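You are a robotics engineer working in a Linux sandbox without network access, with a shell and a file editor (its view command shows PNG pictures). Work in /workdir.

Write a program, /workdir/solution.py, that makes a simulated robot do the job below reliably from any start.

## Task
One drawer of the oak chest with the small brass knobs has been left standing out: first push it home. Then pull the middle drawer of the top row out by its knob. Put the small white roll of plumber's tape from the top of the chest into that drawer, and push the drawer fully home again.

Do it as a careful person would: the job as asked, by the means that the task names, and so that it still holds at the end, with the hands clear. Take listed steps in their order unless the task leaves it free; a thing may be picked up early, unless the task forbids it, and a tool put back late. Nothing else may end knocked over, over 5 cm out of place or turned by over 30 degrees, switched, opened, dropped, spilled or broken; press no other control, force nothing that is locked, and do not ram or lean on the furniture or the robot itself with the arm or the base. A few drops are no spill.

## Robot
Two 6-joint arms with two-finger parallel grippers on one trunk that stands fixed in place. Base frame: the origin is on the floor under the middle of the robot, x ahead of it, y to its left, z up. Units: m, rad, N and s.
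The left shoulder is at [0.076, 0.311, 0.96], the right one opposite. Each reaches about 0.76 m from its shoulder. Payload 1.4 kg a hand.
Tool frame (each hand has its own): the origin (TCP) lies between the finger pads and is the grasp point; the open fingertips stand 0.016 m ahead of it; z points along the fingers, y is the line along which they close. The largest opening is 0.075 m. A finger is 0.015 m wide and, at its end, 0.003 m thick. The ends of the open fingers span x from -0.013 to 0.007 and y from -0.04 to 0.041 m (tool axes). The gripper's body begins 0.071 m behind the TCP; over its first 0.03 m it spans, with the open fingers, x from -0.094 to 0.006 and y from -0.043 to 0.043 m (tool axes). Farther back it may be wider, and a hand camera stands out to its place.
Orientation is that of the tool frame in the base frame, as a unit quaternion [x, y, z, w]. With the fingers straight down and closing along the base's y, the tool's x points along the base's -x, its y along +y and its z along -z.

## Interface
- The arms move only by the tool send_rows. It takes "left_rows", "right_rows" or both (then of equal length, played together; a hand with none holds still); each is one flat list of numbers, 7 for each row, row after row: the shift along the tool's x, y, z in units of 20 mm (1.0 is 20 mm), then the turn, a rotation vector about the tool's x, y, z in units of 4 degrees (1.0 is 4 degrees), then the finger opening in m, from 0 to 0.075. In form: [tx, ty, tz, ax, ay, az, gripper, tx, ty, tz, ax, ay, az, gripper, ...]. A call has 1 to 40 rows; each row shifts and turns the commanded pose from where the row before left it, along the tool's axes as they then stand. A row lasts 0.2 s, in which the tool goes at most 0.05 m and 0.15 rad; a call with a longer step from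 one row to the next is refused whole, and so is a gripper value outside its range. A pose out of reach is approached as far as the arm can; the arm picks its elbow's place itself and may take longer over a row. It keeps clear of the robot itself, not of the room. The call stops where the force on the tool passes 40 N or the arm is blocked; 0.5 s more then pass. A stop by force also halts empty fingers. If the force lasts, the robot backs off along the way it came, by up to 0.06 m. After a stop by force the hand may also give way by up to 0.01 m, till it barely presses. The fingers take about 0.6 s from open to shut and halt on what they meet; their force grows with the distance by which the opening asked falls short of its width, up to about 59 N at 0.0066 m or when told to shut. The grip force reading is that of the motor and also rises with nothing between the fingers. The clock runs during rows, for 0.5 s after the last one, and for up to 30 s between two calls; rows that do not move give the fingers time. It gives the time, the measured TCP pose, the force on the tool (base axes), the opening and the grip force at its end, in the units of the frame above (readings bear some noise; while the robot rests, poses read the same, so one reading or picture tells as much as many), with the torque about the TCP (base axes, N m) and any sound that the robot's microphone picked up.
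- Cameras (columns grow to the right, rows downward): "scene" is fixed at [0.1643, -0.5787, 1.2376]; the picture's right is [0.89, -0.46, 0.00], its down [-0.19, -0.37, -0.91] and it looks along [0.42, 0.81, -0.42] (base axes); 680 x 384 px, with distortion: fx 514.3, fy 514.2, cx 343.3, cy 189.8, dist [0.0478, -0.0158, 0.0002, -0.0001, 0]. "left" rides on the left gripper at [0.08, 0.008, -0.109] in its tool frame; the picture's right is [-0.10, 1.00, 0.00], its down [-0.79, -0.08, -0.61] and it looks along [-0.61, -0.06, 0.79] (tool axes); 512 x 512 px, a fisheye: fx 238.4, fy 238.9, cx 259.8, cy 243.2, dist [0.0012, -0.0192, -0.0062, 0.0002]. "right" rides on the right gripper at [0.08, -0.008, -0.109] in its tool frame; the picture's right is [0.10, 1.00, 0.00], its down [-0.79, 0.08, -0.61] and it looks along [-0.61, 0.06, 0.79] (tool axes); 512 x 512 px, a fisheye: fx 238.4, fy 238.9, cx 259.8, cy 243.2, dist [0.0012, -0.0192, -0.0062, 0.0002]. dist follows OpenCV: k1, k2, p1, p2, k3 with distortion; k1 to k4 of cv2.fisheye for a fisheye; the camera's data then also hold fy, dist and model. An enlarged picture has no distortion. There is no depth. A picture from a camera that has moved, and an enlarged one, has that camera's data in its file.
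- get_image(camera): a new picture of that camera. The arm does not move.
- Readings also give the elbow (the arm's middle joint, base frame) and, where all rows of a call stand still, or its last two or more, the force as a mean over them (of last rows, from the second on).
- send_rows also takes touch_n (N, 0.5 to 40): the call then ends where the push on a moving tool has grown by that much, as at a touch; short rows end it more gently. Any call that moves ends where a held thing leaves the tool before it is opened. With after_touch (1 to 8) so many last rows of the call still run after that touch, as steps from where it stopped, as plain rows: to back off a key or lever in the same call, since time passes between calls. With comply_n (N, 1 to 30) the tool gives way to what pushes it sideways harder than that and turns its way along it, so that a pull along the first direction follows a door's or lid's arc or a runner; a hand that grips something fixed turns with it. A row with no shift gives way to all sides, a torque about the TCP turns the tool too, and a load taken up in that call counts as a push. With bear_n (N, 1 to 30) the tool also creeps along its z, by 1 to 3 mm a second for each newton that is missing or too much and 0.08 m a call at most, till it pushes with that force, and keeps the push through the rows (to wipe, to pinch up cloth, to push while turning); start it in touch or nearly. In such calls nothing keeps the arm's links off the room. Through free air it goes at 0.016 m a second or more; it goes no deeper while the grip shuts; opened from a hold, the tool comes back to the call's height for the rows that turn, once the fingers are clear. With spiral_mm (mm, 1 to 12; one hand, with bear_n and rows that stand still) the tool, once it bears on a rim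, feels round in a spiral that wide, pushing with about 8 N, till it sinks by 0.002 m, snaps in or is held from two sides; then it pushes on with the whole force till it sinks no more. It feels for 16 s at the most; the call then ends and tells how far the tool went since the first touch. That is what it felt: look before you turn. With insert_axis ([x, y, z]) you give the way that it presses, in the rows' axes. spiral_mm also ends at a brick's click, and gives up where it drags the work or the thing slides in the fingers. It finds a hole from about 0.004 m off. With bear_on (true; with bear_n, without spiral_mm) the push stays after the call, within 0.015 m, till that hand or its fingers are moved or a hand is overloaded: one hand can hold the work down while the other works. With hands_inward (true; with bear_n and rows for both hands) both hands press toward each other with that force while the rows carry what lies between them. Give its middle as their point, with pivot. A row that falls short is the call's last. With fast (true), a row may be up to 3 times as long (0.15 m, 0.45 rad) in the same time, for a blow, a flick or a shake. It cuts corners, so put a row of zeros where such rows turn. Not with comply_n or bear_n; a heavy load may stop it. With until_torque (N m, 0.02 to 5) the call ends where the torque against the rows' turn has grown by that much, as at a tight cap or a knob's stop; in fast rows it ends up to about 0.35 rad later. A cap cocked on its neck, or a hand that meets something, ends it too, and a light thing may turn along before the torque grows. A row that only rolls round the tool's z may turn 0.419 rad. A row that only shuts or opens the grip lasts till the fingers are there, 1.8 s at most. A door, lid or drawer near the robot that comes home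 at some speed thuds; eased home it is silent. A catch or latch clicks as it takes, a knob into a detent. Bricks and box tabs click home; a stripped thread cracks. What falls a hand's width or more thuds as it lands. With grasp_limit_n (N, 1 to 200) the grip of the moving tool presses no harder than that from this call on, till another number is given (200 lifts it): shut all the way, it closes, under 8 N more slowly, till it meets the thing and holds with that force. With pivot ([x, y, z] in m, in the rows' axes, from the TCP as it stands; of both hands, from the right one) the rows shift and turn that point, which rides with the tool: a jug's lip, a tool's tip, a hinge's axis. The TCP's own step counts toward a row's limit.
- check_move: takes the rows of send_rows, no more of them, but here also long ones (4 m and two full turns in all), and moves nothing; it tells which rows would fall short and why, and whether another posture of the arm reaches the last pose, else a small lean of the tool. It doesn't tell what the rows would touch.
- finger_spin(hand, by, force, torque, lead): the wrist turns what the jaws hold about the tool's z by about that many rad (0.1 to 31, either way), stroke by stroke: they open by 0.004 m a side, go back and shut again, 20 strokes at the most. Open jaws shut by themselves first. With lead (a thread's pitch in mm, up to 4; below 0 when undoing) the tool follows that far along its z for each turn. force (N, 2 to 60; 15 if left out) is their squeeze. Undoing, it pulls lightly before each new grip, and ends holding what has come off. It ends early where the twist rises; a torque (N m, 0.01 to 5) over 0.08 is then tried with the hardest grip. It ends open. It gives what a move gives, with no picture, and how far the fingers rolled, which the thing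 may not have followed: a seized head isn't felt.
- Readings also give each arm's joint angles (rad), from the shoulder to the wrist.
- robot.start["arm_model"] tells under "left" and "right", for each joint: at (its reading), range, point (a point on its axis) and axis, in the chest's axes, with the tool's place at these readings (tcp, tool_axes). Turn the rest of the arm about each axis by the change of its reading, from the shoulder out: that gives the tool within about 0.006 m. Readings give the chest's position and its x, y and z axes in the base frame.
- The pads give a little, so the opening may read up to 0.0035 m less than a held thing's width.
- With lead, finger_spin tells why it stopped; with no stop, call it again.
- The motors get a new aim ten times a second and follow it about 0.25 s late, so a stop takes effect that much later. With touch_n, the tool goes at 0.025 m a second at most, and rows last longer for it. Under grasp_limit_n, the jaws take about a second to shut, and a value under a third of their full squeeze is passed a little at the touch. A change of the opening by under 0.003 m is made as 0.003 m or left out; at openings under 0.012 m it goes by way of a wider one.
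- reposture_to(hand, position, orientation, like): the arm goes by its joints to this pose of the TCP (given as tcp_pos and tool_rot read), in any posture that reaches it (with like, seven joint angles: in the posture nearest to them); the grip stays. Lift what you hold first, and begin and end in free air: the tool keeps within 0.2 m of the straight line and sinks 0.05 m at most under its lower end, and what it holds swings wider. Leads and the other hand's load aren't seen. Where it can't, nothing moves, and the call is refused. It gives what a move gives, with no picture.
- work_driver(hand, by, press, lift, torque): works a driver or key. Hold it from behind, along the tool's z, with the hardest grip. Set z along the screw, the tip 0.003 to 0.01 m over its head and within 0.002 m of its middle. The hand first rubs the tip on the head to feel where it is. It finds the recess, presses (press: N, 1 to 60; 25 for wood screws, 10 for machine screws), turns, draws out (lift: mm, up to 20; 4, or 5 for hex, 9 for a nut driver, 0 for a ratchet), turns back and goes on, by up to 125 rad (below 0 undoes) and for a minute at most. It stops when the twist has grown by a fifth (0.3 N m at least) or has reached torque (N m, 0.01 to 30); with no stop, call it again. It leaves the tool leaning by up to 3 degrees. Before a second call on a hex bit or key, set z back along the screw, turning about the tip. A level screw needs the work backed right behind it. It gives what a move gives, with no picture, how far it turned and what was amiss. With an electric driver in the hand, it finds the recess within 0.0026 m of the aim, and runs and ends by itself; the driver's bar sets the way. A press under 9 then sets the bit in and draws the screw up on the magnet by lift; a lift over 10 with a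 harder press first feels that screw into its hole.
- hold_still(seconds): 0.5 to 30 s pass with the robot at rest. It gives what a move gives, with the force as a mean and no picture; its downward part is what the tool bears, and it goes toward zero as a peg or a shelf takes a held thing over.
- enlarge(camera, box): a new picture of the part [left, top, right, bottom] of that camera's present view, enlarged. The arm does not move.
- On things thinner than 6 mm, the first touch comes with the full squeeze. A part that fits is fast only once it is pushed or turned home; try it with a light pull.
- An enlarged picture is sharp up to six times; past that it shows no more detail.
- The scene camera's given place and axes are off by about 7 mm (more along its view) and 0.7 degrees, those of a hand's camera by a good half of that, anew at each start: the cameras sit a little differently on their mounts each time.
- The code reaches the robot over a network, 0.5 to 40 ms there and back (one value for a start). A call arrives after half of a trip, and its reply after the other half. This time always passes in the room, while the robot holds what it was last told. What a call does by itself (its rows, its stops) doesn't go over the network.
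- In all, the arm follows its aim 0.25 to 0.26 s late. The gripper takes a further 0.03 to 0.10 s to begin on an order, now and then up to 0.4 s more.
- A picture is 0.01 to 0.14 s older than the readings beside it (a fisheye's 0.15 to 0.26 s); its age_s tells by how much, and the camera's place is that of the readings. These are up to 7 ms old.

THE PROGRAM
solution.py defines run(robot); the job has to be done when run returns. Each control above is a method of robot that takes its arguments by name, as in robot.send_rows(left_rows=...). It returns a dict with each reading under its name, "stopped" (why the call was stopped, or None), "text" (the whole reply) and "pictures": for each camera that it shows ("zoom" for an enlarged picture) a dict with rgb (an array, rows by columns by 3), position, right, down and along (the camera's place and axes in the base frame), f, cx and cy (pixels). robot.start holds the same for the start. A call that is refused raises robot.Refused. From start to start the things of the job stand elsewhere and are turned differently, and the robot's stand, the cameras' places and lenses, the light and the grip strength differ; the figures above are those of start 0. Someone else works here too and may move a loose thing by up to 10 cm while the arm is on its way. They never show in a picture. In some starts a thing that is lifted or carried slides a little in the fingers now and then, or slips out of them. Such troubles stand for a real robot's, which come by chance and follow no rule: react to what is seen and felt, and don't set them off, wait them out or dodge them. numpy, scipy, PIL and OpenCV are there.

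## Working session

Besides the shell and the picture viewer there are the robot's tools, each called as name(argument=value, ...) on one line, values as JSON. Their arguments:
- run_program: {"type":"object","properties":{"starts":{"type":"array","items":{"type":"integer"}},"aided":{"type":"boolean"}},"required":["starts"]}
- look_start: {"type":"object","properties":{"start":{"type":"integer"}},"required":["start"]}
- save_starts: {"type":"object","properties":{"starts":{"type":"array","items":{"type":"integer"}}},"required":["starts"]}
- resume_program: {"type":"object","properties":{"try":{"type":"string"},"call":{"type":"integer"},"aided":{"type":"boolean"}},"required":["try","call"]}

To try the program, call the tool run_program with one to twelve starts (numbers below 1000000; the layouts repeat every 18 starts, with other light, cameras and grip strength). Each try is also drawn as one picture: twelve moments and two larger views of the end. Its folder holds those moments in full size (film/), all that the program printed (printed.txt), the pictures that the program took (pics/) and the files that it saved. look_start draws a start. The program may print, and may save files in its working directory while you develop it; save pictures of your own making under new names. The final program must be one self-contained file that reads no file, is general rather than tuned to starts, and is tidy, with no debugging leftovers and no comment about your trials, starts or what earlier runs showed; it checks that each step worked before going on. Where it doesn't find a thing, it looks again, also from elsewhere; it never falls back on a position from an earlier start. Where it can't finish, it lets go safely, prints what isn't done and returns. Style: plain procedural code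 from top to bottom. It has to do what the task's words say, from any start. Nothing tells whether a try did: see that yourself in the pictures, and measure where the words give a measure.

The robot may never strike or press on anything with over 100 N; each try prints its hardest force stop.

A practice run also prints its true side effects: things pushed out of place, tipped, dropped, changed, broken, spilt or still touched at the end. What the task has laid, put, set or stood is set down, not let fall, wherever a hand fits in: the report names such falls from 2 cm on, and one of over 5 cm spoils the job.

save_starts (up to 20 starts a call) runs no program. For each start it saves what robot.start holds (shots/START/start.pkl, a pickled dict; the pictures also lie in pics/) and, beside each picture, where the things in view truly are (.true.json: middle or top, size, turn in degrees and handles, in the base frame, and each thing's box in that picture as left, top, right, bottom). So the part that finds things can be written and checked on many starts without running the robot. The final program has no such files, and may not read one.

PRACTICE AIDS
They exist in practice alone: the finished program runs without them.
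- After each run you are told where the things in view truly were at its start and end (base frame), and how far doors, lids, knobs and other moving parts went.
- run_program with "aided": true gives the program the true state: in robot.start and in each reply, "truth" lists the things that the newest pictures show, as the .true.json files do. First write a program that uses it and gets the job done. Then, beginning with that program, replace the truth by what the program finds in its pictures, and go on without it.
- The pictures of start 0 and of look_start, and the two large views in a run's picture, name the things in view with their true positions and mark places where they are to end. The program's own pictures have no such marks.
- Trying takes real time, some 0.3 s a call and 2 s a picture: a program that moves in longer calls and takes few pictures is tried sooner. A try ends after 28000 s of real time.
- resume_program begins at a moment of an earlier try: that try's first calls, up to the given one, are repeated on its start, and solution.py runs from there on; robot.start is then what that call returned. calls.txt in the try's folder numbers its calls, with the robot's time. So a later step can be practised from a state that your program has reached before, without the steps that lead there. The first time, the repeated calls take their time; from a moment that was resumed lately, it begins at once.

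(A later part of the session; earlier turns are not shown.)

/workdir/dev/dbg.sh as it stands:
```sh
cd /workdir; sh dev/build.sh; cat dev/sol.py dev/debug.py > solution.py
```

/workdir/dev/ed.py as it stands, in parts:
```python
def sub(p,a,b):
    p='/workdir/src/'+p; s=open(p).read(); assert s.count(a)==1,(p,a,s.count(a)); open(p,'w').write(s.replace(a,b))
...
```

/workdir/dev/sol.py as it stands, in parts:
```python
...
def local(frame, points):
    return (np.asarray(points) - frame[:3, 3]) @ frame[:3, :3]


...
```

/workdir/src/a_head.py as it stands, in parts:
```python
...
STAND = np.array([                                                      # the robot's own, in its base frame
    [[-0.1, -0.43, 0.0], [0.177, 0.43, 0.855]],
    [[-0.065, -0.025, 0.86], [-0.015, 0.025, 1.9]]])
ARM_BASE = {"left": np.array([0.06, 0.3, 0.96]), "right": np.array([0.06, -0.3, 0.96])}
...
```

```bash
cd /workdir && cat src/d_things.py src/e_plan.py
```

```text
def find_standing_out(picture, camera, out, drawer):
    """How far the picture shows this drawer's label standing out, and how clearly."""
    outline, inward = label_outline()
    travels = np.arange(-0.004, TRAVEL + 0.01, 0.001)
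    middles = DRAWER_AT[drawer] + LABEL_Z * Z - np.outer(travels, X)
    points = middles[:, None] + outline
    edges, normals, strength = find_edges(picture, camera, points, inward, np.cross(inward, X), 2.5)
    offset = np.abs(np.sum((edges - project(picture, camera, points)) * normals, -1))
    support = np.mean((strength > 8) * np.clip(1.3 - 0.7 * offset, 0, 1), axis=1)
    others = (label_support(picture, camera, out) > 0.55) & (np.arange(len(DRAWERS)) != drawer)
    apart = project(picture, camera, middles)[:, None] - project(picture, camera, label_middles(out)[others])
    support[(np.linalg.norm(apart, axis=2) < 6).any(1)] = 0
    return travels[support.argmax()], support.max()


# ---------------------------------------------------------------- seeing the fingers and the tape

def best_shift(score, steps):
    """The shift in space with the highest score, from ever finer grids (step, steps to each side)."""
    best = np.zeros(3)
    for step, count in steps:
        shifts = best + np.column_stack(grid(*[np.arange(-count, count + 1) * step] * 3))
        scores = score(shifts)
        best = shifts[scores.argmax()]
    return best, scores.max()


def outline_contrast(picture, image, camera, points, along, shifts):
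    """For each shift of an outline, how much the image rises across it, from -1 to 1."""
    normals = unit(project(picture, camera, points + 1e-4 * along) - project(picture, camera, points))[:, ::-1] * [-1, 1]
    pixels = project(picture, camera, points + shifts[:, None])
    return np.tanh(sample(image, pixels + normals) - sample(image, pixels - normals)).mean(1)


def find_mount(picture, tool, opening):
    """The camera's true pose in the tool's frame, from the outline of the dark fingers."""
    camera = np.linalg.inv(tool) @ camera_pose(picture)
    points, along = [], []
    for side in (1, -1):
        corners = (FINGER_OUTLINE + opening / 2 * Y) * [1, side, 1]
        for a, b, count in zip(corners[:-1], corners[1:], (3, 7, 2, 4, 7)):
            points += list(np.linspace(a, b, count + 2)[1:-1])
            along += [side * unit(b - a)] * count
    shift, _ = best_shift(lambda shifts: outline_contrast(picture, picture["red"] / 40, camera, np.array(points),
                                                          np.array(along), shifts), [(0.0012, 11), (0.0003, 6)])
    return shifted(camera, -shift)


def ring_contrast(picture, camera, places):
    """For each place of the tape's foot, how much whiter its rim is than its hole and its surroundings."""
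    round_ = circle(12)
    near = (round_ @ (camera[:3, 3] - places).T).T[..., None] > 0
    tops = places[:, None] + TAPE_HEIGHT * Z
    rim, hole, outside = (project(picture, camera, points) for points in (
        tops + (TAPE_RADIUS + HOLE_RADIUS) / 2 * round_, tops + 0.5 * HOLE_RADIUS * round_,
        tops + 1.35 * TAPE_RADIUS * round_ - near * TAPE_HEIGHT * Z))
    white = picture["blue"] - 0.4 * picture["red"]
    rise = sample(white, rim) - np.maximum(sample(white, hole), sample(white, outside))
    return np.mean(np.tanh(rise / 25) * in_view(picture, outside), axis=1)


def search_tape(picture, camera, low, high):
    """The likeliest place of the tape's foot on a level patch, and how clearly it shows there."""
    places = np.column_stack(grid(np.arange(low[0], high[0], 0.003), np.arange(low[1], high[1], 0.003), low[2]))
    scores = ring_contrast(picture, camera, places)
    return places[scores.argmax()], scores.max()


def fit_tape(picture, camera, place):
    """Refines the tape's place in all three directions on its edges, which gives its distance by its size."""
    round_ = circle(32)
    near = (round_ @ (camera[:3, 3] - place) > TAPE_RADIUS)[:, None]
    points = place + TAPE_HEIGHT * Z + np.vstack([TAPE_RADIUS * round_ - near * TAPE_HEIGHT * Z, HOLE_RADIUS * round_])
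    along = np.vstack([np.cross(round_, Z), np.cross(Z, round_)])
    pale = 8 * picture["blue"] / (picture["red"] + 10)
    shift, score = best_shift(lambda shifts: outline_contrast(picture, pale, camera, points, along, shifts)
                              - (shifts[:, 2] / 0.03) ** 2, [(0.001, 7), (0.0003, 5)])
    return place + shift, score


# ---------------------------------------------------------------- the arm's model

def grid(*ranges):
    return [values.ravel() for values in np.meshgrid(*ranges, indexing="ij")]


def attitudes(heading, tilt, roll=0.0, lean=0.0):
    """Tool axes (degrees): fingers down, rolled, tilted forward, leant sideways, turned to a heading."""
    angles = np.column_stack(np.broadcast_arrays(heading, lean, -np.asarray(tilt), -np.asarray(roll)))
    return Rotation.from_euler("ZXY", angles[:, :3], degrees=True).as_matrix() \
        @ Rotation.from_euler("z", angles[:, 3:], degrees=True).as_matrix() @ np.diag([-1.0, 1.0, -1.0])


def poses(axes, places, tool_point=(0, 0, 0)):
    """Tool poses with these axes that bring a point of the tool to these places."""
    result = np.tile(np.eye(4), (len(axes), 1, 1))
    result[:, :3, :3], result[:, :3, 3] = axes, places - axes @ np.asarray(tool_point, float)
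    return result


def line(start, end, step=0.01, turn_step=0.05):
    """Evenly spaced poses from one pose to another, without the first."""
    shift, vector = end[:3, 3] - start[:3, 3], turn_vector(start[:3, :3].T @ end[:3, :3])
    count = max(1, int(np.ceil(max(np.linalg.norm(shift) / step, np.linalg.norm(vector) / turn_step) - 1e-6)))
    parts = np.arange(1, count + 1)[:, None] / count
    return poses(start[:3, :3] @ Rotation.from_rotvec(parts * vector).as_matrix(), start[:3, 3] + parts * shift)


def chain(*balls):
    """Balls (x, y, z, radius) strung closely enough to stand for a bar through the given ones."""
    result = [np.array(balls[:1], float)]
    for a, b in zip(np.array(balls[:-1]), np.array(balls[1:])):
        count = int(np.ceil(np.linalg.norm((b - a)[:3]) / max(0.013, min(a[3], b[3]))))
        result.append(np.linspace(a, b, count + 1)[1:])
    return np.vstack(result)


def hand_balls(hand, opening):
    side = 0.008 if hand == "left" else -0.008
    balls = [chain([-0.044, 0, -0.1, 0.03], [-0.044, 0, -0.18, 0.03]),
             chain([-0.01, 0, -0.123, 0.005], [0.068, side, -0.121, 0.005]), [[0.085, side, -0.118, 0.016]]]
    for sign in (1, -1):
        edge = [(-0.086, -0.062, 0.009), (-0.05, -0.04, 0.006), (-0.025, -0.008, 0.003), (-0.006, 0.014, 0.002),
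                (0.005, 0.014, 0.002), (0.002, -0.015, 0.005), (-0.003, -0.052, 0.011), (-0.003, -0.065, 0.011)]
        balls.append(chain(*[[x, sign * (opening / 2 + radius), z, radius] for x, z, radius in edge]))
        balls.append(np.linspace([-0.003, sign * 0.034, -0.079, 0.011], [-0.085, sign * 0.034, -0.079, 0.011], 5))
    return np.vstack(balls + [[[-0.003, 0, -0.077, 0.011], [-0.085, 0, -0.08, 0.012]]])


def circle(count):
    angles = np.linspace(0, 2 * np.pi, count, endpoint=False)
    return np.column_stack([np.cos(angles), np.sin(angles), 0 * angles])


def tape_balls(tape):
    if tape is None:
        return np.empty((0, 4))
    return np.column_stack([carry(tape, HOLE_RADIUS * circle(8)), [0.008] * 8])


def arm_posture(hand, tools):
    """For tool poses in the base frame: the joints' least distance from their ends (rad), their places and axes."""
    axes, base = tools[:, :3, :3], ARM_BASE[hand]
    wrist = tools[:, :3, 3] + axes @ WRIST_IN_TOOL
    outward = unit((wrist - base) * [1, 1, 0])
    across = np.cross(Z, outward)
    swing = np.sum(axes[:, :, 2] * across, 1)
    link = unit(axes[:, :, 2] - swing[:, None] * across)
    hinge = np.cross(across, link)
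    roll = np.arccos(np.clip(np.sum(hinge * axes[:, :, 0], 1), -1, 1))
    shoulder, joint = base + SHOULDER_OFFSET * outward, wrist - WRIST_LINK * link
    ahead, above = np.sum((joint - shoulder) * outward, 1), joint[:, 2] - base[2]
    cosine = (ahead ** 2 + above ** 2 - UPPER_ARM ** 2 - FOREARM ** 2) / (2 * UPPER_ARM * FOREARM)
    bend = np.arccos(np.clip(cosine, -1, 1))
    lift = np.arctan2(ahead, above) - np.arctan2(FOREARM * np.sin(bend), UPPER_ARM + FOREARM * np.cos(bend))
    pitch = np.pi - np.arctan2(np.sum(link * outward, 1), -link[:, 2]) - lift - bend - FOREARM_BEND
    slack = np.min([np.where(cosine < 1, 0.5 * (bend - 0.2), 0.9 - cosine), 2.8 - bend, 2.05 - lift, 1.2 + lift,
                    1.535 - np.abs(pitch), 1.25 - np.abs(np.arcsin(np.clip(swing, -1, 1))), 2.055 - roll,
                    1.7 - np.abs(np.arctan2(outward[:, 1], outward[:, 0])),
                    5 * (np.sum((wrist - base) * outward, 1) - 0.1)], axis=0)
    elbow = shoulder + UPPER_ARM * (np.sin(lift)[:, None] * outward + np.cos(lift)[:, None] * Z)
    return slack, np.stack(np.broadcast_arrays(base, shoulder, elbow, joint, wrist, wrist), 1), \
        np.stack(np.broadcast_arrays(Z, across, across, across, hinge, axes[:, :, 2]), 1)


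def arm_balls(places, axes):
    _, shoulder, elbow, joint, wrist, _ = places.transpose(1, 0, 2)
    return np.concatenate([np.linspace(shoulder, elbow, 7)[2:-1], np.linspace(elbow, joint, 7),
                           [(joint + wrist) / 2, wrist - 0.06 * axes[:, 4]]]).transpose(1, 0, 2)


def box_gaps(points, boxes):
    gaps = np.full(points.shape[:-1], np.inf)
    for low, high in boxes:
        x, y, z = (np.maximum(low[k] - points[..., k], points[..., k] - high[k]) for k in range(3))
        outside = np.sqrt(np.maximum(x, 0) ** 2 + np.maximum(y, 0) ** 2 + np.maximum(z, 0) ** 2)
        gaps = np.minimum(gaps, outside + np.minimum(np.maximum(np.maximum(x, y), z), 0))
    return gaps


def read_tool(job, hand):
    reading = job["reading"]
    return pose(Rotation.from_quat(reading[hand + "_tool_rot"]).as_matrix(), reading[hand + "_tcp_pos"])


def tool_now(job, hand):
    """Where the tool truly is in the chest's frame, as far as the last look tells."""
    return np.linalg.inv(job["chest"]) @ read_tool(job, hand) @ job[hand]["error"]


def as_read(job, hand, tools):
    """The readings that go with these true poses of the tool."""
    return job["chest"] @ tools @ np.linalg.inv(job[hand]["error"])


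def other(hand):
    return HANDS[1 - HANDS.index(hand)]


def with_out(job, drawer, out):
    return dict(job, out=np.where(np.arange(len(DRAWERS)) == drawer, out, job["out"]))


def chest_boxes(job):
    boxes = [FURNITURE]
    for drawer, out in enumerate(job["out"]):
        if drawer < 6 or out > 0.01:
            boxes.append(DRAWER_FRONT + DRAWER_AT[drawer] - out * X)
        if out > 0.01:
            boxes.append(DRAWER_BODY + DRAWER_AT[drawer] - out * X)
    return np.concatenate(boxes)


def rest_pose(hand):
    side = np.sign(ARM_BASE[hand][1])
    return poses(attitudes([30 * side], 15), ARM_BASE[hand] + [0.22, 0.13 * side, 0.07])[0]


def robot_boxes(job, hand):
    """The stand, and a box each round the other hand and its arm, which will have made room if it is at work now."""
    tool = rest_pose(other(hand)) if job["busy"] == other(hand) else read_tool(job, other(hand))
    parts = carry(tool, hand_balls(other(hand), OPEN)[:, :3]), arm_balls(*arm_posture(other(hand), tool[None])[1:])[0]
    return np.concatenate([STAND, [[points.min(0) - 0.035, points.max(0) + 0.035] for points in parts]])


def clearance(job, hand, tools, opening, touching=False):
    """For tool poses in the chest's frame: the least gap to anything (m) and the joints' slack (rad).

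    With touching, the fingers' ends may come right up to things."""
    reads = as_read(job, hand, tools)
    slack, places, axes = arm_posture(hand, reads)
    gaps, valid = np.full(len(tools), -1.0), slack > -0.1
    arm, balls = arm_balls(places[valid], axes[valid]), np.vstack([hand_balls(hand, opening), tape_balls(job[hand]["load"])])
    radii = np.r_[balls[:, 3] - touching * 0.02 * np.clip((balls[:, 2] + 0.035) / 0.05, 0, 1), [0.036] * arm.shape[1]]
    by_chest, by_base = (balls[:, :3] @ frames[valid, :3, :3].transpose(0, 2, 1) + frames[valid, None, :3, 3]
                         for frames in (tools, reads))
    near = np.minimum(box_gaps(np.hstack([by_chest, local(job["chest"], arm)]), chest_boxes(job)),
                      box_gaps(np.hstack([by_base, arm]), robot_boxes(job, hand)))
    gaps[valid] = (near - radii).min(1, initial=1.0)
    return gaps, slack


def ease(hand, stages, opening, touching=True):
    """How well each of many moves goes, up to about 1; under 0 it does not go.

    A stage is a state of the job, with the tool's pose in that state for each of the moves."""
    gaps, slack = np.ones((2, len(stages[0][1])))
    for job, tools in stages:
        going = (gaps > 0) & (slack > 0)
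        more_gaps, more_slack = clearance(job, hand, tools[going], opening, touching)
        gaps[going], slack[going] = np.minimum(gaps[going], more_gaps), np.minimum(slack[going], more_slack)
    room, play = np.minimum((gaps - 0.002) / 0.018, 1), np.minimum((slack - 0.02) / 0.15, 1)
    return np.minimum(room, play) * (0.8 + 0.2 * np.clip(np.maximum(room, play), 0, 1))


def pose_distance(first, second):
    """All distances between two sets of poses; a turn counts by the arc of a point 0.12 m out."""
    cosine = (np.einsum("aij,bij->ab", first[:, :3, :3], second[:, :3, :3]) - 1) / 2
    return np.hypot(np.linalg.norm(first[:, None, :3, 3] - second[:, :3, 3], axis=2),
                    0.12 * np.arccos(np.clip(cosine, -1, 1)))


def over_chest(job, hand, tools):
    """Whether the hand's load, if any, is low over the chest's top or the open drawer."""
    if job[hand]["load"] is None:
        return True
    x, y, z = (tools @ job[hand]["load"])[:, :3, 3].T
    return (z < TOP_Z + 2 * HOVER) & ((x > TOP_FRONT + 0.01) | ((np.abs(y) < 0.065) & (x > 0.06 - job["out"][MIDDLE])))


def find_route(job, hand, goal, opening):
    """Poses to go through to the goal, well clear of everything except near the route's two ends."""
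    ends = np.array([tool_now(job, hand), goal])
    end_gaps, end_slack = clearance(job, hand, ends, opening)

    def free(tools):
        gaps, slack = clearance(job, hand, tools, opening)
        away = pose_distance(tools, ends)
        return (gaps > (end_gaps - 0.003 + 0.12 * away).min(1, initial=margin)) \
            & (slack > (end_slack - 0.02 + 0.2 * away).min(1, initial=2 * margin)) \
            & (over_chest(job, hand, tools) | (away.min(1) < 0.025))

    random = np.random.default_rng(0)
    straight = np.concatenate([ends, ends, line(*ends, 0.05, 0.3)])
    for margin in (0.03, 0.025, 0.02):
        scatter = random.normal(size=(800, 6)) * random.uniform(0.1, 1, (800, 1)) * np.repeat([0.12, 0.45], 3)
        nodes = np.array([nudged(straight[k % len(straight)], values) for k, values in enumerate(scatter)])
        nodes = np.concatenate([ends, nodes[free(nodes)][:100]])
        costs, cleared = pose_distance(nodes, nodes) + 0.04, set()
        for _ in range(600):
            lengths, before = dijkstra(costs, indices=0, return_predecessors=True)
            if np.isinf(lengths[1]):
                break
            route = [1]
            while route[0] != 0:
                route.insert(0, before[route[0]])
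            for a, b in zip(route[:-1], route[1:]):
                if (a, b) not in cleared and not free(line(nodes[a], nodes[b])).all():
                    costs[a, b] = costs[b, a] = np.inf
                    break
                cleared.add((a, b))
            else:
                return nodes[route[1:]]
    raise RuntimeError(f"the {hand} arm has no clear way")
```

```bash
cd /workdir && cat src/f_move.py src/g_drawers.py
```

```text
# ---------------------------------------------------------------- knowing where the hands are

def joint_slopes(hand, tool):
    """How a tool shifts and turns with each joint."""
    _, places, axes = (values[0] for values in arm_posture(hand, tool[None]))
    return np.vstack([np.cross(axes, tool[:3, 3] - places).T, axes.T])


def error_slopes(hand, tool):
    """How a tool shifts and turns with a usual offset of each joint, of the arm's base and of the tool itself."""
    slopes = np.hstack([joint_slopes(hand, tool), np.eye(6, 3), np.eye(6, 3) @ tool[:3, :3]])
    return slopes * np.repeat([0.012, 0.025, 0.08, 0.003, 0.002], [3, 2, 1, 3, 3])


def register(job):
    """Fits the chest's place and the arms' offsets to all looks so far; those from near the present pose count most."""
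    unknowns = {"left": np.s_[3:15], "right": np.s_[15:27]}
    for _ in range(2):
        slopes, misses = [np.diag([1e-3] * 3 + [1] * 24)], [np.zeros(27)]
        for hand, read, seen in job["looks"]:
            truly, slope = job["chest"] @ seen, np.zeros((6, 27))
            slope[:3, :3], slope[5, 2] = -np.column_stack([X, Y, np.cross(Z, (truly - job["chest"])[:3, 3])]), -1
            slope[:, unknowns[hand]] = error_slopes(hand, read)
            away = pose_distance(read[None], read_tool(job, hand)[None]).item()
            spread = min(0.0004 + 0.02 * away, 0.002) * np.repeat([1, 4], 3)
            slopes.append(slope / spread[:, None])
            misses.append(pose_miss(truly, read, spread))
        values = np.linalg.lstsq(np.vstack(slopes), np.concatenate(misses), rcond=None)[0]
        job["chest"] = nudged(job["chest"], np.r_[values[:2], 0, 0, 0, values[2]])
    for hand in HANDS:
        read = read_tool(job, hand)
        job[hand]["error"] = np.linalg.inv(read) @ nudged(read, error_slopes(hand, read) @ values[unknowns[hand]])


def place_camera(job, hand, picture, loose=None):
    """The pose of a hand's camera in the chest's frame; the labels that it shows correct the hand's place."""
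    expected, spread = tool_now(job, hand) @ job[hand]["mount"], np.repeat([0.003, 0.01], 3)
    out = job["out"] if loose is None else with_out(job, loose, -10.0)["out"]
    found, _ = find_chest(picture)
    guesses = [expected, fit_spots(rays(picture, white_spots(picture)), expected, out, expected, spread), found]
    best, most = expected, 0.0
    for guess in guesses:
        if guess is not None and np.linalg.norm((guess - expected)[:3, 3]) < 0.04:
            camera, _ = fit_labels(picture, guess, out, expected, spread)
            support = label_support(picture, camera, out)
            if support[support > 0.6].sum() > most:
                best, most = camera, support[support > 0.6].sum()
    if most > 0.85:
        job["looks"].append((hand, read_tool(job, hand), best @ np.linalg.inv(job[hand]["mount"])))
        register(job)
    return best


def take_picture(job, hand):
    return prepare(job["robot"].get_image(camera=hand)["pictures"][hand])


def look(job, hand, loose=None):
    picture = take_picture(job, hand)
    return picture, place_camera(job, hand, picture, loose)


# ---------------------------------------------------------------- moving

def send(job, hand, rows, **options):
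    """Plays rows and lets the arm come to rest. Tells whether they all ran."""
    rows = [[*row, job[hand]["opening"]] for row in [*rows, [0] * 6, [0] * 6]]
    for first in range(0, len(rows), 40):
        flat = [float(value) for row in rows[first:first + 40] for value in row]
        job["reading"] = job["robot"].send_rows(**{hand + "_rows": flat}, **options)
        register(job)
        if job["reading"]["stopped"]:
            return False
    return True


def width(job, hand):
    return job["reading"][hand + "_gripper_width"]


def set_fingers(job, hand, opening, force=200):
    job[hand]["opening"] = opening
    send(job, hand, [[0] * 6] * 3, grasp_limit_n=force)


def add_lead(job, hand, tool, change):
    """Adds a small change of the tool's pose to the joints' lead, as far as their friction holds them."""
    reach = np.linalg.norm((carry(tool, WRIST_IN_TOOL) - ARM_BASE[hand])[:2])
    most = FRICTION_LAG + reach * FRICTION_LAG_BY_REACH
    turns = np.linalg.lstsq(joint_slopes(hand, tool), change, rcond=1e-3)[0]
    job[hand]["lead"] = np.clip(job[hand]["lead"] + turns, -most, most)
    return nudged(tool, joint_slopes(hand, tool) @ job[hand]["lead"])


def move(job, hand, goals, speed):
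    """Goes straight from pose to pose. Each joint's aim leads it by as much as its friction holds it back."""
    here, rows = read_tool(job, hand), []
    aim = add_lead(job, hand, here, np.zeros(6))
    for goal in goals:
        for tool in line(here, as_read(job, hand, goal), 0.2 * speed, min(1.5 * speed, 0.11)):
            for next_aim in line(aim, add_lead(job, hand, tool, pose_miss(tool, here, 0.1)), 0.04, 0.14):
                step = np.linalg.inv(aim) @ next_aim
                rows.append([*step[:3, 3] / 0.02, *np.degrees(turn_vector(step[:3, :3])) / 4])
                aim = next_aim
            here = tool
    done = send(job, hand, rows)
    add_lead(job, hand, here, pose_miss(here, read_tool(job, hand), 1))
    job[hand]["strain"] = job[hand]["strain"] + done * pose_miss(goals[-1], tool_now(job, hand), 1)
    return done


def relax(job, hand):
    """Takes back what the moves have fallen short by since the strain was last set to zero."""
    move(job, hand, [nudged(tool_now(job, hand), -0.9 * job[hand]["strain"])], 0.04)


def miss(job, hand, goal):
    return pose_distance(tool_now(job, hand)[None], goal[None]).item()


def settle(job, hand, goal, speed=0.05, within=0.002):
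    """Goes straight to a pose and makes up for what the soft joints leave undone, unless something is in the way."""
    for count in range(4):
        before = tool_now(job, hand)
        if miss(job, hand, goal) < within or not move(job, hand, [goal], speed):
            break
        if count and miss(job, hand, goal) > max(0.005, 4 * miss(job, hand, before)):
            break


def travel(job, hand, goal, speed=0.15):
    """Goes to a pose in free air, round whatever is in the way."""
    for _ in range(3):
        move(job, hand, find_route(job, hand, goal, width(job, hand)), speed)
        if miss(job, hand, goal) < 0.03:
            return settle(job, hand, goal, within=0.005)
    raise RuntimeError(f"the {hand} arm is held up")


def park(job, hand):
    """Brings an idle hand back in front of its shoulder."""
    rest = np.linalg.inv(job["chest"]) @ rest_pose(hand) @ job[hand]["error"]
    if miss(job, hand, rest) > 0.1:
        travel(job, hand, rest)


def use(job, hand):
    """Gives one hand the room in front of the chest."""
    park(job, other(hand))
    job["busy"] = hand


def standoff(job, hand, tool, opening, distance):
    """A pose in free air from which a straight move leads to this pose at a drawer."""
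    rise, side = np.radians(grid(np.arange(0, 106, 15), [0, -30, 30]))
    ways = np.column_stack([-np.cos(rise) * np.cos(side), np.sin(side), np.sin(rise) * np.cos(side)])
    merit = -0.002 * (rise + np.abs(side))
    for part in (0.25, 0.5, 0.75, 1):
        gaps, slack = clearance(job, hand, np.array([shifted(tool, part * distance * way) for way in ways]), opening)
        merit += np.minimum(np.minimum(gaps, 0.3 * slack), 0.03)
    return shifted(tool, distance * ways[merit.argmax()])


def views(job, hand, target, loose=None):
    """Pictures of a place, each with its camera's pose: from where the hand is, then from other sides."""
    yield look(job, hand, loose)
    heading, tilt, distance = grid(np.arange(-70, 71, 10), np.arange(0, 51, 5), np.arange(0.24, 0.41, 0.04))
    axes = attitudes(heading, tilt)
    tools = poses(axes, target - distance[:, None] * (axes @ [-0.3, 0, 0.95]), job[hand]["mount"][:3, 3])
    for wanted_heading, wanted_tilt in ((0, 30), (30, 20), (-30, 10)):
        gaps, slack = clearance(job, hand, tools, OPEN)
        free = np.flatnonzero((gaps > 0.045) & (slack > 0.1) & (tools[:, 2, 3] > TOP_Z + 0.05))
        if len(free):
            cost = np.abs(heading - wanted_heading) + 2 * np.abs(tilt - wanted_tilt) + 100 * np.abs(distance - 0.32)
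            travel(job, hand, tools[free[cost[free].argmin()]])
            yield look(job, hand, loose)


# ---------------------------------------------------------------- finding the chest

def survey(job):
    """Finds the chest in the hands' pictures, and turns the hands to look again if it does not show."""
    pictures = {hand: prepare(job["reading"]["pictures"][hand]) for hand in HANDS}
    for hand in HANDS:
        job[hand]["mount"] = find_mount(pictures[hand], read_tool(job, hand), width(job, hand))
    for degrees in (0, 25, -50, 25):
        for hand in HANDS:
            if degrees:
                send(job, hand, [[0, 0, 0, 0, 0, degrees / 40]] * 10)
                pictures[hand] = take_picture(job, hand)
            camera, _ = find_chest(pictures[hand])
            if camera is not None:
                job["looks"].append((hand, read_tool(job, hand), camera @ np.linalg.inv(job[hand]["mount"])))
                chest = camera_pose(pictures[hand]) @ np.linalg.inv(camera)
                job["chest"] = pose(turn(turn_vector(chest[:3, :3]) * Z), chest[:3, 3] * [1, 1, 0])
        if job["looks"]:
            return register(job)
    raise RuntimeError("the chest is not to be seen")


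def find_open_drawer(job):
    """The drawer whose label stands out from the others."""
    hand = min(HANDS, key=lambda name: abs(local(job["chest"], ARM_BASE[name])[1]))
    for hand in (hand, other(hand)):
        use(job, hand)
        for picture, camera in views(job, hand, np.array([-0.05, 0, LABEL_Z])):
            missing = np.flatnonzero(label_support(picture, camera, job["out"]) < 0.4)
            finds = [(*find_standing_out(picture, camera, job["out"], drawer), drawer) for drawer in missing]
            out, support, drawer = max(finds, key=lambda find: find[1] * (find[0] > 0.02), default=(0, 0, None))
            if support > 0.75 and out > 0.02:
                job["out"][drawer] = out
                return drawer
    raise RuntimeError("no drawer is seen standing out")


def measure_drawer(job, hand, drawer):
    """Looks how far a drawer stands out."""
    for picture, camera in views(job, hand, label_middles(job["out"])[drawer], drawer):
        out, support = find_standing_out(picture, camera, job["out"], drawer)
        if support > 0.6:
            _, outs = fit_labels(picture, camera, with_out(job, drawer, out)["out"], camera, np.repeat([0.002, 0.007], 3), drawer)
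            job["out"][drawer] = max(outs[drawer], 0.0)
            return job["out"][drawer]
    raise RuntimeError("the drawer's label is not to be seen")


# ---------------------------------------------------------------- working the drawers

def best_hand(job, merits):
    """The hand and the move with the highest merit; the hand that is at work goes first when it is as good."""
    hand = max(HANDS, key=lambda name: merits[name].max() * (1.1 if name == job["busy"] else 1))
    return hand, merits[hand].argmax(), merits[hand].max()


def plan_push(job, drawer):
    """A hand, and its first and last pose for a push with shut fingers on the face beside the knob."""
    heading, first, last, side, height = grid(np.arange(-60, 61, 15), np.arange(20, 71, 10), np.arange(40, 71, 10),
                                              (-0.06, 0.06), (0.785, 0.805))
    stages = []
    for part in (0, 0.25, 0.5, 0.75, 1):
        out = (1 - part) * job["out"][drawer]
        places = DRAWER_AT[drawer] + np.column_stack([0 * side - out, side, height])
        stages.append((with_out(job, drawer, out), poses(attitudes(heading, first + part * (last - first)), places, FINGER_FRONT)))
    liking = 1 - 0.002 * (np.abs(heading) + np.abs(last - first) + 0.5 * np.abs(last - 60)) - 3 * (height - 0.785)
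    hand, best, merit = best_hand(job, {name: ease(name, stages, 0.0) * liking for name in HANDS})
    if merit <= 0:
        raise RuntimeError("the drawer is out of reach")
    return hand, stages[0][1][best], stages[-1][1][best]


def ease_home(job, hand, last, firmness):
    """Pushes on in slow, small steps till so many of them in a row have brought the fingers no farther."""
    stalls = 0
    for _ in range(16):
        before = (tool_now(job, hand) - last)[0, 3]
        pushed = move(job, hand, [shifted(last, (before + 0.006) * X)], 0.005)
        after = (tool_now(job, hand) - last)[0, 3]
        stalls = stalls + 1 if after - before < 0.002 and after > -0.006 else 0
        if stalls == firmness or not pushed:
            break


def push_home(job, drawer):
    for firmness in (1, 2, 3, 5):
        hand, first, last = plan_push(job, drawer)
        use(job, hand)
        job[hand]["opening"] = 0.0
        first, nearly = shifted(first, -0.008 * X), shifted(last, -0.008 * X)
        travel(job, hand, standoff(job, hand, first, 0.0, 0.04))
        look(job, hand, drawer)
        settle(job, hand, first, within=0.005)
        job[hand]["strain"] = np.zeros(6)
        for tool in line(first, nearly, 0.05, 0.3):
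            move(job, hand, [tool], 0.04)
        move(job, hand, [nearly], 0.015)
        ease_home(job, hand, last, firmness)
        job["out"][drawer] = max((last - tool_now(job, hand))[0, 3], 0.0)
        relax(job, hand)
        settle(job, hand, standoff(job, hand, tool_now(job, hand), 0.0, 0.07), 0.1, within=0.01)
        if measure_drawer(job, hand, drawer) < 0.0015:
            return
    raise RuntimeError("the drawer does not go home")


def plan_pull(job):
    """A hand, its pose on the middle drawer's knob, and how far out it can bring the drawer.

    A hand with its back to the chest needs the least room, but takes only a knob that is well clear of the top."""
    heading, tilt, lean = grid(np.arange(-180, 180, 10), np.arange(-20, 81, 5), np.arange(-45, 46, 15))
    axes = attitudes(heading, tilt, lean=lean)
    liking = 1 - 0.0004 * (0.2 * np.abs(heading) + np.abs(tilt - 60) + 0.5 * np.abs(lean)) - 0.15 * np.abs(axes[:, 0, 1])
    fit = (np.abs(axes[:, 0, 1]) < 0.35) & ((np.abs(heading) < 90) | (job["out"][MIDDLE] > 0.06))
    axes, liking = axes[fit], liking[fit]
    places = KNOB - np.outer(0.012 * np.abs(axes[:, 0, 1]), X)
    outs = np.linspace(job["out"][MIDDLE], WIDE_OPEN, 24)
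    merits, farthest = {}, {}
    for hand in HANDS:
        least, merits[hand], farthest[hand] = np.ones(len(axes)), np.zeros(len(axes)), np.zeros(len(axes))
        for out in outs:
            going = least > 0.2
            stage = with_out(job, MIDDLE, out), poses(axes[going], places[going] - out * X, FINGER_PAD)
            least[going] = np.minimum(least[going], ease(hand, [stage], KNOB_OPENING))
            merit = (least > 0.2) * (out * (0.93 + 0.07 * least) * liking) ** 5
            farthest[hand][merit > merits[hand]] = out
            merits[hand] = np.maximum(merit, merits[hand])
    hand, best, _ = best_hand(job, merits)
    return hand, poses(axes, places - outs[0] * X, FINGER_PAD)[best], farthest[hand][best]


def pull(job, hand, way):
    """Draws the gripped knob out, then takes the strain off it."""
    start, job[hand]["strain"] = tool_now(job, hand), np.zeros(6)
    for speed in (0.05, 0.02, 0.02, 0.02, 0.02):
        pulled = move(job, hand, [shifted(start, -(way + 0.003) * X)], speed)
        drawn = (start - tool_now(job, hand))[0, 3]
        if drawn > way or not pulled:
            break
    job["out"][MIDDLE] += drawn
    relax(job, hand)


def pull_out(job):
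    for _ in range(4):
        hand, grip, farthest = plan_pull(job)
        if farthest < job["out"][MIDDLE] + 0.012:
            break
        use(job, hand)
        job[hand]["opening"] = KNOB_OPENING
        travel(job, hand, standoff(job, hand, grip, KNOB_OPENING, 0.06))
        look(job, hand, MIDDLE)
        settle(job, hand, standoff(job, hand, grip, KNOB_OPENING, 0.03), within=0.004)
        settle(job, hand, grip)
        look(job, hand, MIDDLE)
        settle(job, hand, grip)
        set_fingers(job, hand, 0.0)
        if abs(width(job, hand) - KNOB_WIDTH) < 0.005:
            pull(job, hand, farthest - job["out"][MIDDLE])
        set_fingers(job, hand, KNOB_OPENING)
        settle(job, hand, standoff(job, hand, tool_now(job, hand), KNOB_OPENING, 0.06), within=0.01)
        if measure_drawer(job, hand, MIDDLE) > WIDE_OPEN - 0.025:
            break
    if job["out"][MIDDLE] < 0.11:
        raise RuntimeError("the drawer does not come out far enough")
```

```bash
cd /workdir && cat src/h_tape.py; cat dev/debug.py; cat dev/show.sh dev/ed.py
```

```text
# ---------------------------------------------------------------- moving the tape

def find_tape(job, put_in):
    """The place of the tape's foot, on the chest's top or on the open drawer's floor."""
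    patches = [([TOP_FRONT, -TOP_HALF_WIDTH, TOP_Z], [TOP_BACK, TOP_HALF_WIDTH]),
               ([0.04 - job["out"][MIDDLE], -0.075, FLOOR_Z], [0.05, 0.075])]
    targets = [np.array([0.12, 0, TOP_Z]), np.array([-0.05, 0, FLOOR_Z])]
    for hand, target in itertools.product((job["busy"], other(job["busy"])), targets[::-1] if put_in else targets):
        use(job, hand)
        job[hand]["opening"] = OPEN
        for picture, camera in views(job, hand, target, MIDDLE):
            finds = [search_tape(picture, camera, low, high) for low, high in patches]
            finds = [(place, fit_tape(picture, camera, place)[1]) for place, score in finds if score > 0.6]
            place, score = max(finds, key=lambda find: find[1], default=(None, 0))
            if score > 0.4:
                return place
    raise RuntimeError("the tape is not to be seen")


def sight_tape(job, hand, place):
    """The tape's exact place from a close look, or None if it is not about there."""
    picture, camera = look(job, hand, MIDDLE)
    column, row = project(picture, camera, place)
    half = picture["f"] * 3 * TAPE_RADIUS / np.linalg.norm(place - camera[:3, 3])
    height, breadth = picture["rgb"].shape[:2]
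    box = np.clip([column - half, row - half, column + half, row + half], 0, [breadth - 1, height - 1] * 2)
    close = prepare(job["robot"].enlarge(camera=hand, box=[int(edge) for edge in box])["pictures"]["zoom"])
    camera = camera @ np.linalg.inv(camera_pose(picture)) @ camera_pose(close)
    place, score = search_tape(close, camera, place - [0.03, 0.03, 0], place + 0.03)
    return fit_tape(close, camera, place)[0] if score > 0.5 else None


def grasps(job, places, tilts):
    """Tool poses round the tape's outside at these places, with their tilts and each hand's ease at them."""
    heading, tilt, index = grid(np.arange(-90, 91, 10), tilts, np.arange(len(places)))
    tools = poses(attitudes(heading, tilt), places[index] + 0.001 * Z, FINGER_CORNER)
    above = poses(tools[:, :3, :3], tools[:, :3, 3] + HOVER * Z)
    return tools, tilt, {hand: ease(hand, [(job, tools), (job, above)], OPEN) for hand in HANDS}


def plan_release(job, hand, load):
    """The pose at which a hand with this load sets it on the drawer's floor, and its merit."""
    heading, tilt, lean = grid(np.arange(-130, 131, 10), np.arange(0, 51, 5), (-10, 0, 10))
    axes = attitudes(heading, tilt, lean=lean)
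    slant = np.arccos(np.clip((axes @ load[:3, 2])[:, 2], -1, 1))
    index, depth, side = grid(np.flatnonzero(slant < 0.45), np.arange(0.09, 0.131, 0.008), np.linspace(-0.04, 0.04, 5))
    axes, slant = axes[index], slant[index]
    height = FLOOR_Z + TAPE_RADIUS * np.sin(slant) + TAPE_HEIGHT / 2 * np.cos(slant)
    places = np.column_stack([depth - job["out"][MIDDLE], side, height])
    loaded = dict(job, **{hand: dict(job[hand], load=load)})
    stages = [(loaded, poses(axes, places + rise * Z, load[:3, 3])) for rise in (0.008, 0.025, 0.05, 0.08, 0.12, 0.16)]
    merit = ease(hand, stages, TAPE_OPENING, touching=False) * (1 - slant)
    return stages[0][1][merit.argmax()], merit.max()


def held(tool, place):
    return np.linalg.inv(tool) @ pose(np.eye(3), place + TAPE_HEIGHT / 2 * Z)


def plan_grasp(job, place):
    """A hand that can both take the tape and set it into the drawer, with its pose; None if neither can."""
    tools, tilt, merits = grasps(job, place[None], np.arange(10, 51, 2))
    for hand in HANDS:
        merits[hand] *= 1 - 0.02 * np.abs(tilt - 28) - 0.05 * np.abs(tools[:, 0, 1])
        if merits[hand].max() > 0:
            merits[hand] *= np.sqrt(max(plan_release(job, hand, held(tools[merits[hand].argmax()], place))[1], 0))
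    hand, best, merit = best_hand(job, merits)
    return (hand, tools[best]) if merit > 0.1 else (None, None)


def plan_drag(job, place):
    """A hand, its pose with the fingertips in the tape's hole, and the shift that brings the tape within grasp."""
    goals = np.column_stack(grid(np.arange(0.05, 0.2, 0.015), np.arange(-0.15, 0.151, 0.025), TOP_Z))
    tools, tilt, merits = grasps(job, goals, (34, 40, 46, 50))
    shifts = (tools[:, :3] @ [*FINGER_CORNER, 1] - place) * [1, 1, 0]
    liking = 1 - 0.02 * (tilt - 34) - 2 * np.linalg.norm(shifts, axis=1)
    shift = shifts[best_hand(job, {hand: merit * np.maximum(liking, 0.01) for hand, merit in merits.items()})[1]]
    heading, tilt, roll = grid(np.arange(-70, 71, 10), np.arange(30, 67, 2), np.arange(-105, 106, 15))
    axes = attitudes(heading, tilt, roll)
    tips = place + np.outer(0.0015 + np.abs(axes[:, 2, :2]) @ [0.006, 0.003], Z)
    stages = [(job, poses(axes, tips + step, FINGERTIP)) for step in (0 * Z, HOVER * Z, shift)]
    hand, best, merit = best_hand(job, {name: ease(name, stages, 0.0) * (1 - 0.01 * tilt) for name in HANDS})
    if merit <= 0:
        raise RuntimeError("the tape is out of reach")
    return hand, stages[0][1][best], shift + 0.5 * HOLE_RADIUS * unit(shift)


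def come_over(job, hand, tool, place):
    """Brings a hand to just above its pose at the tape. Gives the tape's exact place, or None if it has gone."""
    use(job, hand)
    job[hand]["opening"] = OPEN
    back = -unit(tool[:3, 2] * [1, 1, 0])
    travel(job, hand, shifted(tool, 0.06 * Z + 0.07 * back))
    seen = sight_tape(job, hand, place)
    if seen is not None:
        settle(job, hand, shifted(tool, seen - place + 0.03 * Z + 0.01 * back), within=0.003)
        seen = sight_tape(job, hand, seen)
    return seen


def drag_nearer(job, place):
    hand, tool, shift = plan_drag(job, place)
    seen = come_over(job, hand, shifted(tool, 0.03 * Z), place)
    if seen is not None:
        tool = shifted(tool, seen - place)
        set_fingers(job, hand, 0.0)
        settle(job, hand, shifted(tool, 0.02 * Z))
        settle(job, hand, tool, 0.03)
        move(job, hand, [shifted(tool, shift)], 0.04)
        settle(job, hand, shifted(tool_now(job, hand), 0.06 * Z), within=0.01)


def holding(job, hand):
    return abs(width(job, hand) - 2 * TAPE_RADIUS) < 0.012


def take_tape(job, hand, tool, place):
    seen = come_over(job, hand, tool, place)
    if seen is None:
        return False
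    tool = shifted(tool, seen - place)
    settle(job, hand, shifted(tool, 0.02 * Z), 0.03)
    settle(job, hand, tool, 0.03)
    set_fingers(job, hand, 0.0, TAPE_GRIP)
    if holding(job, hand):
        job[hand]["load"] = held(tool_now(job, hand), seen)
        settle(job, hand, shifted(tool, HOVER * Z), within=0.005)
    if not holding(job, hand):
        let_go(job, hand, OPEN)
    return job[hand]["load"] is not None


def let_go(job, hand, opening):
    """Opens the fingers and lifts them straight up, to above the chest's top."""
    set_fingers(job, hand, opening)
    job[hand]["load"] = None
    tool = tool_now(job, hand)
    for step in line(tool, shifted(tool, max(TOP_Z + 0.06 - tool[2, 3], 0) * Z), 0.04):
        move(job, hand, [step], 0.06)


def set_down(job, hand, lowest):
    """Lowers the hand's load in small steps till it sinks no more, or is down to the lowest height."""
    tool = start = tool_now(job, hand)
    while holding(job, hand) and (tool @ job[hand]["load"])[2, 3] > lowest:
        before = tool[2, 3]
        move(job, hand, [shifted(start, (before - 0.01 - start[2, 3]) * Z)], 0.02)
        tool = tool_now(job, hand)
        if before - tool[2, 3] < 0.004:
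            break


def set_into_drawer(job, hand):
    """Carries the tape low over the top and the open drawer, and lowers it till it rests on the drawer's floor."""
    release, merit = plan_release(job, hand, job[hand]["load"])
    if merit <= 0:
        raise RuntimeError("the hand does not fit into the drawer")
    above = shifted(release, (TOP_Z + HOVER - FLOOR_Z) * Z)
    travel(job, hand, above, 0.08)
    for tool in line(above, shifted(release, 0.008 * Z), 0.04):
        if holding(job, hand):
            settle(job, hand, tool, within=0.004)
    set_down(job, hand, FLOOR_Z - 0.005)
    if holding(job, hand) and miss(job, hand, release) > 0.03:
        raise RuntimeError("something keeps the tape from the drawer's floor")
    let_go(job, hand, TAPE_OPENING)


def put_tape_away(job):
    put_in = False
    for _ in range(12):
        place = find_tape(job, put_in)
        if place[2] < TOP_Z - 0.05:
            return
        hand, tool = plan_grasp(job, place)
        put_in = hand is not None and take_tape(job, hand, tool, place)
        if put_in:
            set_into_drawer(job, hand)
        elif hand is None:
            drag_nearer(job, place)
    raise RuntimeError("the tape does not get into the drawer")


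# ---------------------------------------------------------------- the job

def withdraw(job):
    """Sets down what a hand still holds, and takes the hand that is at work away from the chest."""
    hand = job["busy"]
    if hand is not None:
        if job[hand]["load"] is not None:
            set_down(job, hand, FLOOR_Z - 0.005)
            let_go(job, hand, TAPE_OPENING)
        elif job[hand]["opening"] < width(job, hand) - 0.005:
            set_fingers(job, hand, KNOB_OPENING)
        park(job, hand)


def run(robot):
    job = {"robot": robot, "reading": robot.start, "chest": np.eye(4), "out": np.zeros(len(DRAWERS)),
           "looks": [], "busy": None}
    for hand in HANDS:
        job[hand] = {"error": np.eye(4), "lead": np.zeros(6), "strain": np.zeros(6), "load": None, "opening": OPEN}
    to_do = ["pushing the open drawer home", "pulling the middle drawer out", "putting the tape in",
             "pushing the middle drawer home"]
    try:
        survey(job)
        push_home(job, find_open_drawer(job))
        to_do.pop(0)
        pull_out(job)
        to_do.pop(0)
        put_tape_away(job)
        to_do.pop(0)
        push_home(job, MIDDLE)
    except (RuntimeError, robot.Refused) as trouble:
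        print(f"Stopped, as {trouble}. Not done: {', '.join(to_do)}.")
    try:
        withdraw(job)
    except (RuntimeError, robot.Refused) as trouble:
        print(f"The hand stays where it is, as {trouble}.")


# ---- development logging only
import pickle as _pk
np.set_printoptions(precision=1, suppress=True, linewidth=220)
_L = {'truth': {}, 'n': 0, 'looks': [], 'f': None}
def _log(*a):
    if _L['f'] is None: _L['f'] = open('debug.txt', 'w')
    print(*a, file=_L['f'], flush=True)
def _true_chest():
    o = _L['truth'].get('couplings drawer')
    if o is None: return None
    ax = -np.array(o['axis']); R = turn(np.arctan2(ax[1], ax[0]) * Z)
    return pose(R, np.array(o['handles'][0]) - R @ (KNOB - o['now'] * X))
def _truth(r):
    o = ''
    for t in r.get('truth') or []: _L['truth'][t['name']] = t
    for t in r.get('truth') or []:
        if t['name'] == 'thread tape' and _true_chest() is not None: o += f" TAPE {1000*local(_true_chest(), t['centre'])} tilt {t.get('tilt')}"
        if t['name'] in ('elbows drawer', 'couplings drawer'): o += f" {t['name'][:3]} {t['now']}"
    return o
def _d(T):
    if isinstance(T, np.ndarray) and T.shape == (4, 4):
        return '<%s h%.0f t%.0f r%.0f>' % (1000 * T[:3, 3], np.degrees(np.arctan2(-T[0, 1], T[1, 1])), np.degrees(np.arccos(-T[2, 2])), np.degrees(np.arcsin(T[2, 1])))
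    if isinstance(T, np.ndarray) and T.shape == (3,): return str(1000 * T)
    if isinstance(T, tuple): return ' '.join(_d(x) for x in T)
    if isinstance(T, dict): return ''
    if isinstance(T, float): return '%.4f' % T
    return str(T)[:60]
class _Robot:
    def __init__(s, r): s.r = r; s.start = r.start; s.Refused = r.Refused; _log('start', _truth(r.start))
    def __getattr__(s, name):
        def f(**k):
            r = getattr(s.r, name)(**k); _L['n'] += 1
            if name != 'send_rows': _log(f"  #{_L['n']} {name}", _truth(r))
            return r
        return f
def _wrap(name):
    g = globals(); f = g[name]
    def w(*a, **k):
        if name in _BIG: _log('==', name, _d(a))
        r = f(*a, **k)
        if r is not None: _log('  ->', name, _d(r))
        return r
    g[name] = w
_BIG = 'push_home pull_out put_tape_away drag_nearer take_tape set_into_drawer let_go travel'.split()
for _n in _BIG + 'find_open_drawer measure_drawer plan_push plan_pull find_tape sight_tape plan_release plan_grasp plan_drag search_tape fit_tape'.split():
    if _n in globals(): _wrap(_n)
_send = send
def send(job, hand, rows, **o):
    ok = _send(job, hand, rows, **o); r = job['reading']
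    extra = [l for l in r['text'].split('\n') if not l.startswith(('left_', 'right_', 'time_s', 'chest ', 'truth')) and 'joints allow' not in l]
    _log(f"  #{_L['n']} {r['time_s']} {hand[0]} {len(rows)} rows {_d(tool_now(job, hand))} w{1000*width(job, hand):.1f} F{np.array(r[hand+'_contact_force'])}", r['stopped'] or '', str(extra)[:300] if extra else '')
    return ok
_mv = move
def move(job, hand, goals, speed):
    ok = _mv(job, hand, goals, speed)
    if len(goals): _log('        miss', pose_miss(tool_now(job, hand), goals[-1], np.repeat([1e-3, 0.01745], 3)), 'slack %.2f' % arm_posture(hand, read_tool(job, hand)[None])[0][0])
    return ok
_pc = place_camera
def place_camera(job, hand, picture, loose=None):
    pre = tool_now(job, hand); n = len(job['looks']); c = _pc(job, hand, picture, loose)
    _log('     look', hand, 'labels', (label_support(picture, c, job['out']) > 0.6).sum(), 'used' if len(job['looks']) > n else 'UNUSED', pose_miss(tool_now(job, hand), pre, np.repeat([1e-3, 0.01745], 3)))
    _L['looks'].append((_L['n'], hand, c, job['out'].copy(), job[hand]['mount'], job[hand]['load'], {k: v for k, v in job['reading'].items() if k != 'pictures'}))
    _pk.dump(_L['looks'], open('looks.pkl', 'wb'))
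    return c
_run = run
def run(robot):
    _run(_Robot(robot))
# compact view of a debug log
python - "$@" <<'P'
import sys,re
t=open(sys.argv[1]+'/debug.txt').read()
t=re.sub(r'\s*\n\s+miss',' miss',t); t=re.sub(r'\n\s+look (left|right)',' look',t); t=re.sub(r'  -> (search|fit)_tape.*\n','',t)
t=re.sub(r' +',' ',t).replace('[ ','[').replace(' ]',']').replace(' rows','')
print(t)
P
def sub(p,a,b):
    p='/workdir/src/'+p; s=open(p).read(); assert s.count(a)==1,(p,a,s.count(a)); open(p,'w').write(s.replace(a,b))
def fn(p,name,new):
    p='/workdir/src/'+p; s=open(p).read(); a=s.index('def '+name+'('); b=s.find('\n\n\n',a); b=len(s)-1 if b<0 else b
    open(p,'w').write(s[:a]+new.strip('\n')+s[b:])
```

```bash
cd /workdir/dev && python - <<'P'
from ed import *
sub('a_head.py','[[-0.1, -0.43, 0.0], [0.177, 0.43, 0.855]]','[[-0.1, -0.445, 0.0], [0.177, 0.445, 0.855]]')
sub('g_drawers.py','key=lambda name: abs(local(job["chest"], ARM_BASE[name])[1]))','key=lambda name: np.linalg.norm(local(job["chest"], ARM_BASE[name])))')
sub('d_things.py','[(0.001, 7), (0.0003, 5)])','[(0.0012, 9), (0.0003, 5)])')
P
cd /workdir && sh dev/build.sh && sh dev/dbg.sh && time python dev/t16.py 2>&1 | tail -60
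```

```text
 0 push l h-0 t70 yz0 (19,0.51) | pull l h-0 t60 yz0 0.190 (24,0.23) | drag r h-90 t44 yz44 (21,0.19) [0.037 0.01 ]+[ 0.014 -0.119] | grasp r h10 t50 yz0 (21,0.22) | rel h70 t36 yz-10 (19,0.36) 0.64 | push r h-0 t70 yz0 (19,0.37) 4s
 1 push r h45 t70 yz-0 (17,0.29) | pull r h20 t61 yz-15 0.091 (22,0.50) | pull r h170 t45 yz45 0.150 (6,0.12) | grasp l h-10 t28 yz0 (21,0.26) | rel h0 t36 yz10 (10,0.43) 0.34 | push l h-45 t40 yz0 (10,0.57) 4s
 2 push l h-0 t70 yz0 (19,0.41) | pull l h-0 t60 yz0 0.190 (24,0.41) | drag r h-80 t52 yz52 (21,0.21) [0.117 0.019]+[-0.072 -0.127] | grasp r h-0 t40 yz0 (21,0.26) | rel h80 t36 yz-10 (21,0.50) 0.81 | push r h-0 t70 yz0 (19,0.29) 7s
 3 push l h-0 t70 yz0 (19,0.29) | pull l h-0 t60 yz0 0.190 (24,0.79) | grasp r h60 t36 yz0 (21,0.25) | rel h100 t41 yz-10 (16,0.32) 0.62 | push l h-0 t70 yz0 (19,0.25) 6s
 4 push l h-0 t70 yz0 (19,0.41) | pull l h-0 t60 yz0 0.190 (24,0.41) | drag r h-100 t42 yz40 (21,0.20) [ 0.116 -0.07 ]+[-0.075 -0.034] | grasp r h10 t38 yz0 (21,0.24) | rel h80 t36 yz-10 (21,0.50) 0.82 | push r h-0 t70 yz0 (19,0.29) 7s
 5 push l h-0 t70 yz0 (19,0.33) | pull l h-0 t60 yz0 0.182 (24,0.53) | grasp l h-10 t36 yz0 (21,0.25) | rel h-80 t36 yz10 (21,0.48) 0.82 | push l h-0 t60 yz0 (19,0.33) 6s
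 6 push l h-0 t70 yz0 (19,0.33) | pull l h-0 t60 yz0 0.182 (24,0.53) | drag r h120 t58 yz-58 (15,0.18) [ 0.211 -0.037]+[-0.155 -0.067] | grasp r h-0 t32 yz0 (21,0.26) | rel h80 t36 yz-10 (21,0.62) 0.81 | push r h-0 t60 yz0 (19,0.38) 9s
 7 push l h-30 t60 yz0 (16,0.24) | pull l h-0 t60 yz0 0.190 (24,0.65) | grasp l h-20 t48 yz0 (17,0.22) | rel h-90 t35 yz-0 (21,0.70) 0.77 | push l h-0 t60 yz0 (19,0.26) 4s
 8 push l h-0 t70 yz0 (19,0.41) | pull l h-0 t60 yz0 0.190 (24,0.41) | drag r h-90 t44 yz44 (21,0.23) [ 0.103 -0.03 ]+[-0.059 -0.078] | grasp r h-0 t40 yz0 (21,0.26) | rel h80 t36 yz-10 (21,0.50) 0.81 | push r h-0 t70 yz0 (19,0.29) 6s
 9 push l h-0 t70 yz0 (19,0.33) | pull l h-0 t60 yz0 0.182 (24,0.53) | grasp l h-0 t32 yz0 (21,0.24) | rel h-80 t36 yz10 (21,0.48) 0.81 | push l h-0 t60 yz0 (19,0.33) 7s
10 push l h-0 t60 yz0 (19,0.42) | pull l h-20 t61 yz15 0.140 (22,0.68) | pull l h-180 t31 yz-30 0.190 (19,0.05) | grasp r h-0 t46 yz0 (21,0.25) | rel h90 t35 yz0 (20,0.63) 0.81 | push l h-45 t70 yz0 (17,0.42) 4s
11 push l h-0 t70 yz0 (19,0.51) | pull l h-0 t60 yz0 0.190 (24,0.23) | drag r h-90 t66 yz66 (10,0.10) [0.09  0.079]+[-0.042 -0.188] | grasp r h10 t50 yz0 (21,0.24) | rel h70 t36 yz-10 (19,0.36) 0.64 | push r h-0 t70 yz0 (19,0.37) 3s
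12 push l h-0 t70 yz0 (19,0.28) | pull l h-0 t60 yz0 0.190 (24,0.52) | drag l h-129 t40 yz38 (21,0.19) [0.11  0.131]+[-0.069  0.022] | grasp l h-10 t38 yz-0 (21,0.25) | rel h-80 t36 yz10 (21,0.43) 0.82 | push l h-0 t70 yz0 (19,0.29) 4s
13 push l h-0 t70 yz0 (19,0.41) | pull l h-0 t60 yz0 0.190 (24,0.41) | drag r h-90 t52 yz52 (21,0.22) [ 0.148 -0.078]+[-0.107 -0.024] | grasp r h10 t38 yz0 (21,0.25) | rel h80 t36 yz-10 (21,0.50) 0.82 | push r h-0 t70 yz0 (19,0.29) 7s
14 push l h-0 t70 yz0 (19,0.41) | pull l h-0 t60 yz0 0.190 (24,0.41) | grasp l h-10 t46 yz0 (21,0.25) | rel h-70 t36 yz10 (19,0.37) 0.68 | push l h-0 t70 yz0 (19,0.24) 3s
15 push l h-0 t70 yz0 (19,0.28) | pull l h-0 t60 yz0 0.190 (24,0.52) | grasp l h-10 t40 yz-0 (21,0.24) | rel h-80 t36 yz10 (21,0.43) 0.81 | push l h-0 t70 yz0 (19,0.29) 6s
16 push l h-0 t70 yz0 (19,0.28) | pull l h-0 t60 yz0 0.190 (24,0.52) | grasp l h-10 t50 yz0 (21,0.18) | rel h-80 t36 yz10 (21,0.40) 0.69 | push l h-0 t70 yz0 (19,0.29) 3s
17 push l h-0 t70 yz0 (19,0.33) | pull l h-0 t60 yz0 0.182 (24,0.53) | grasp l h-20 t34 yz-0 (21,0.25) | rel h-80 t36 yz10 (21,0.48) 0.82 | push l h-0 t60 yz0 (19,0.33) 3s
real	1m32.559s
user	1m28.181s
sys	0m2.822s
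```

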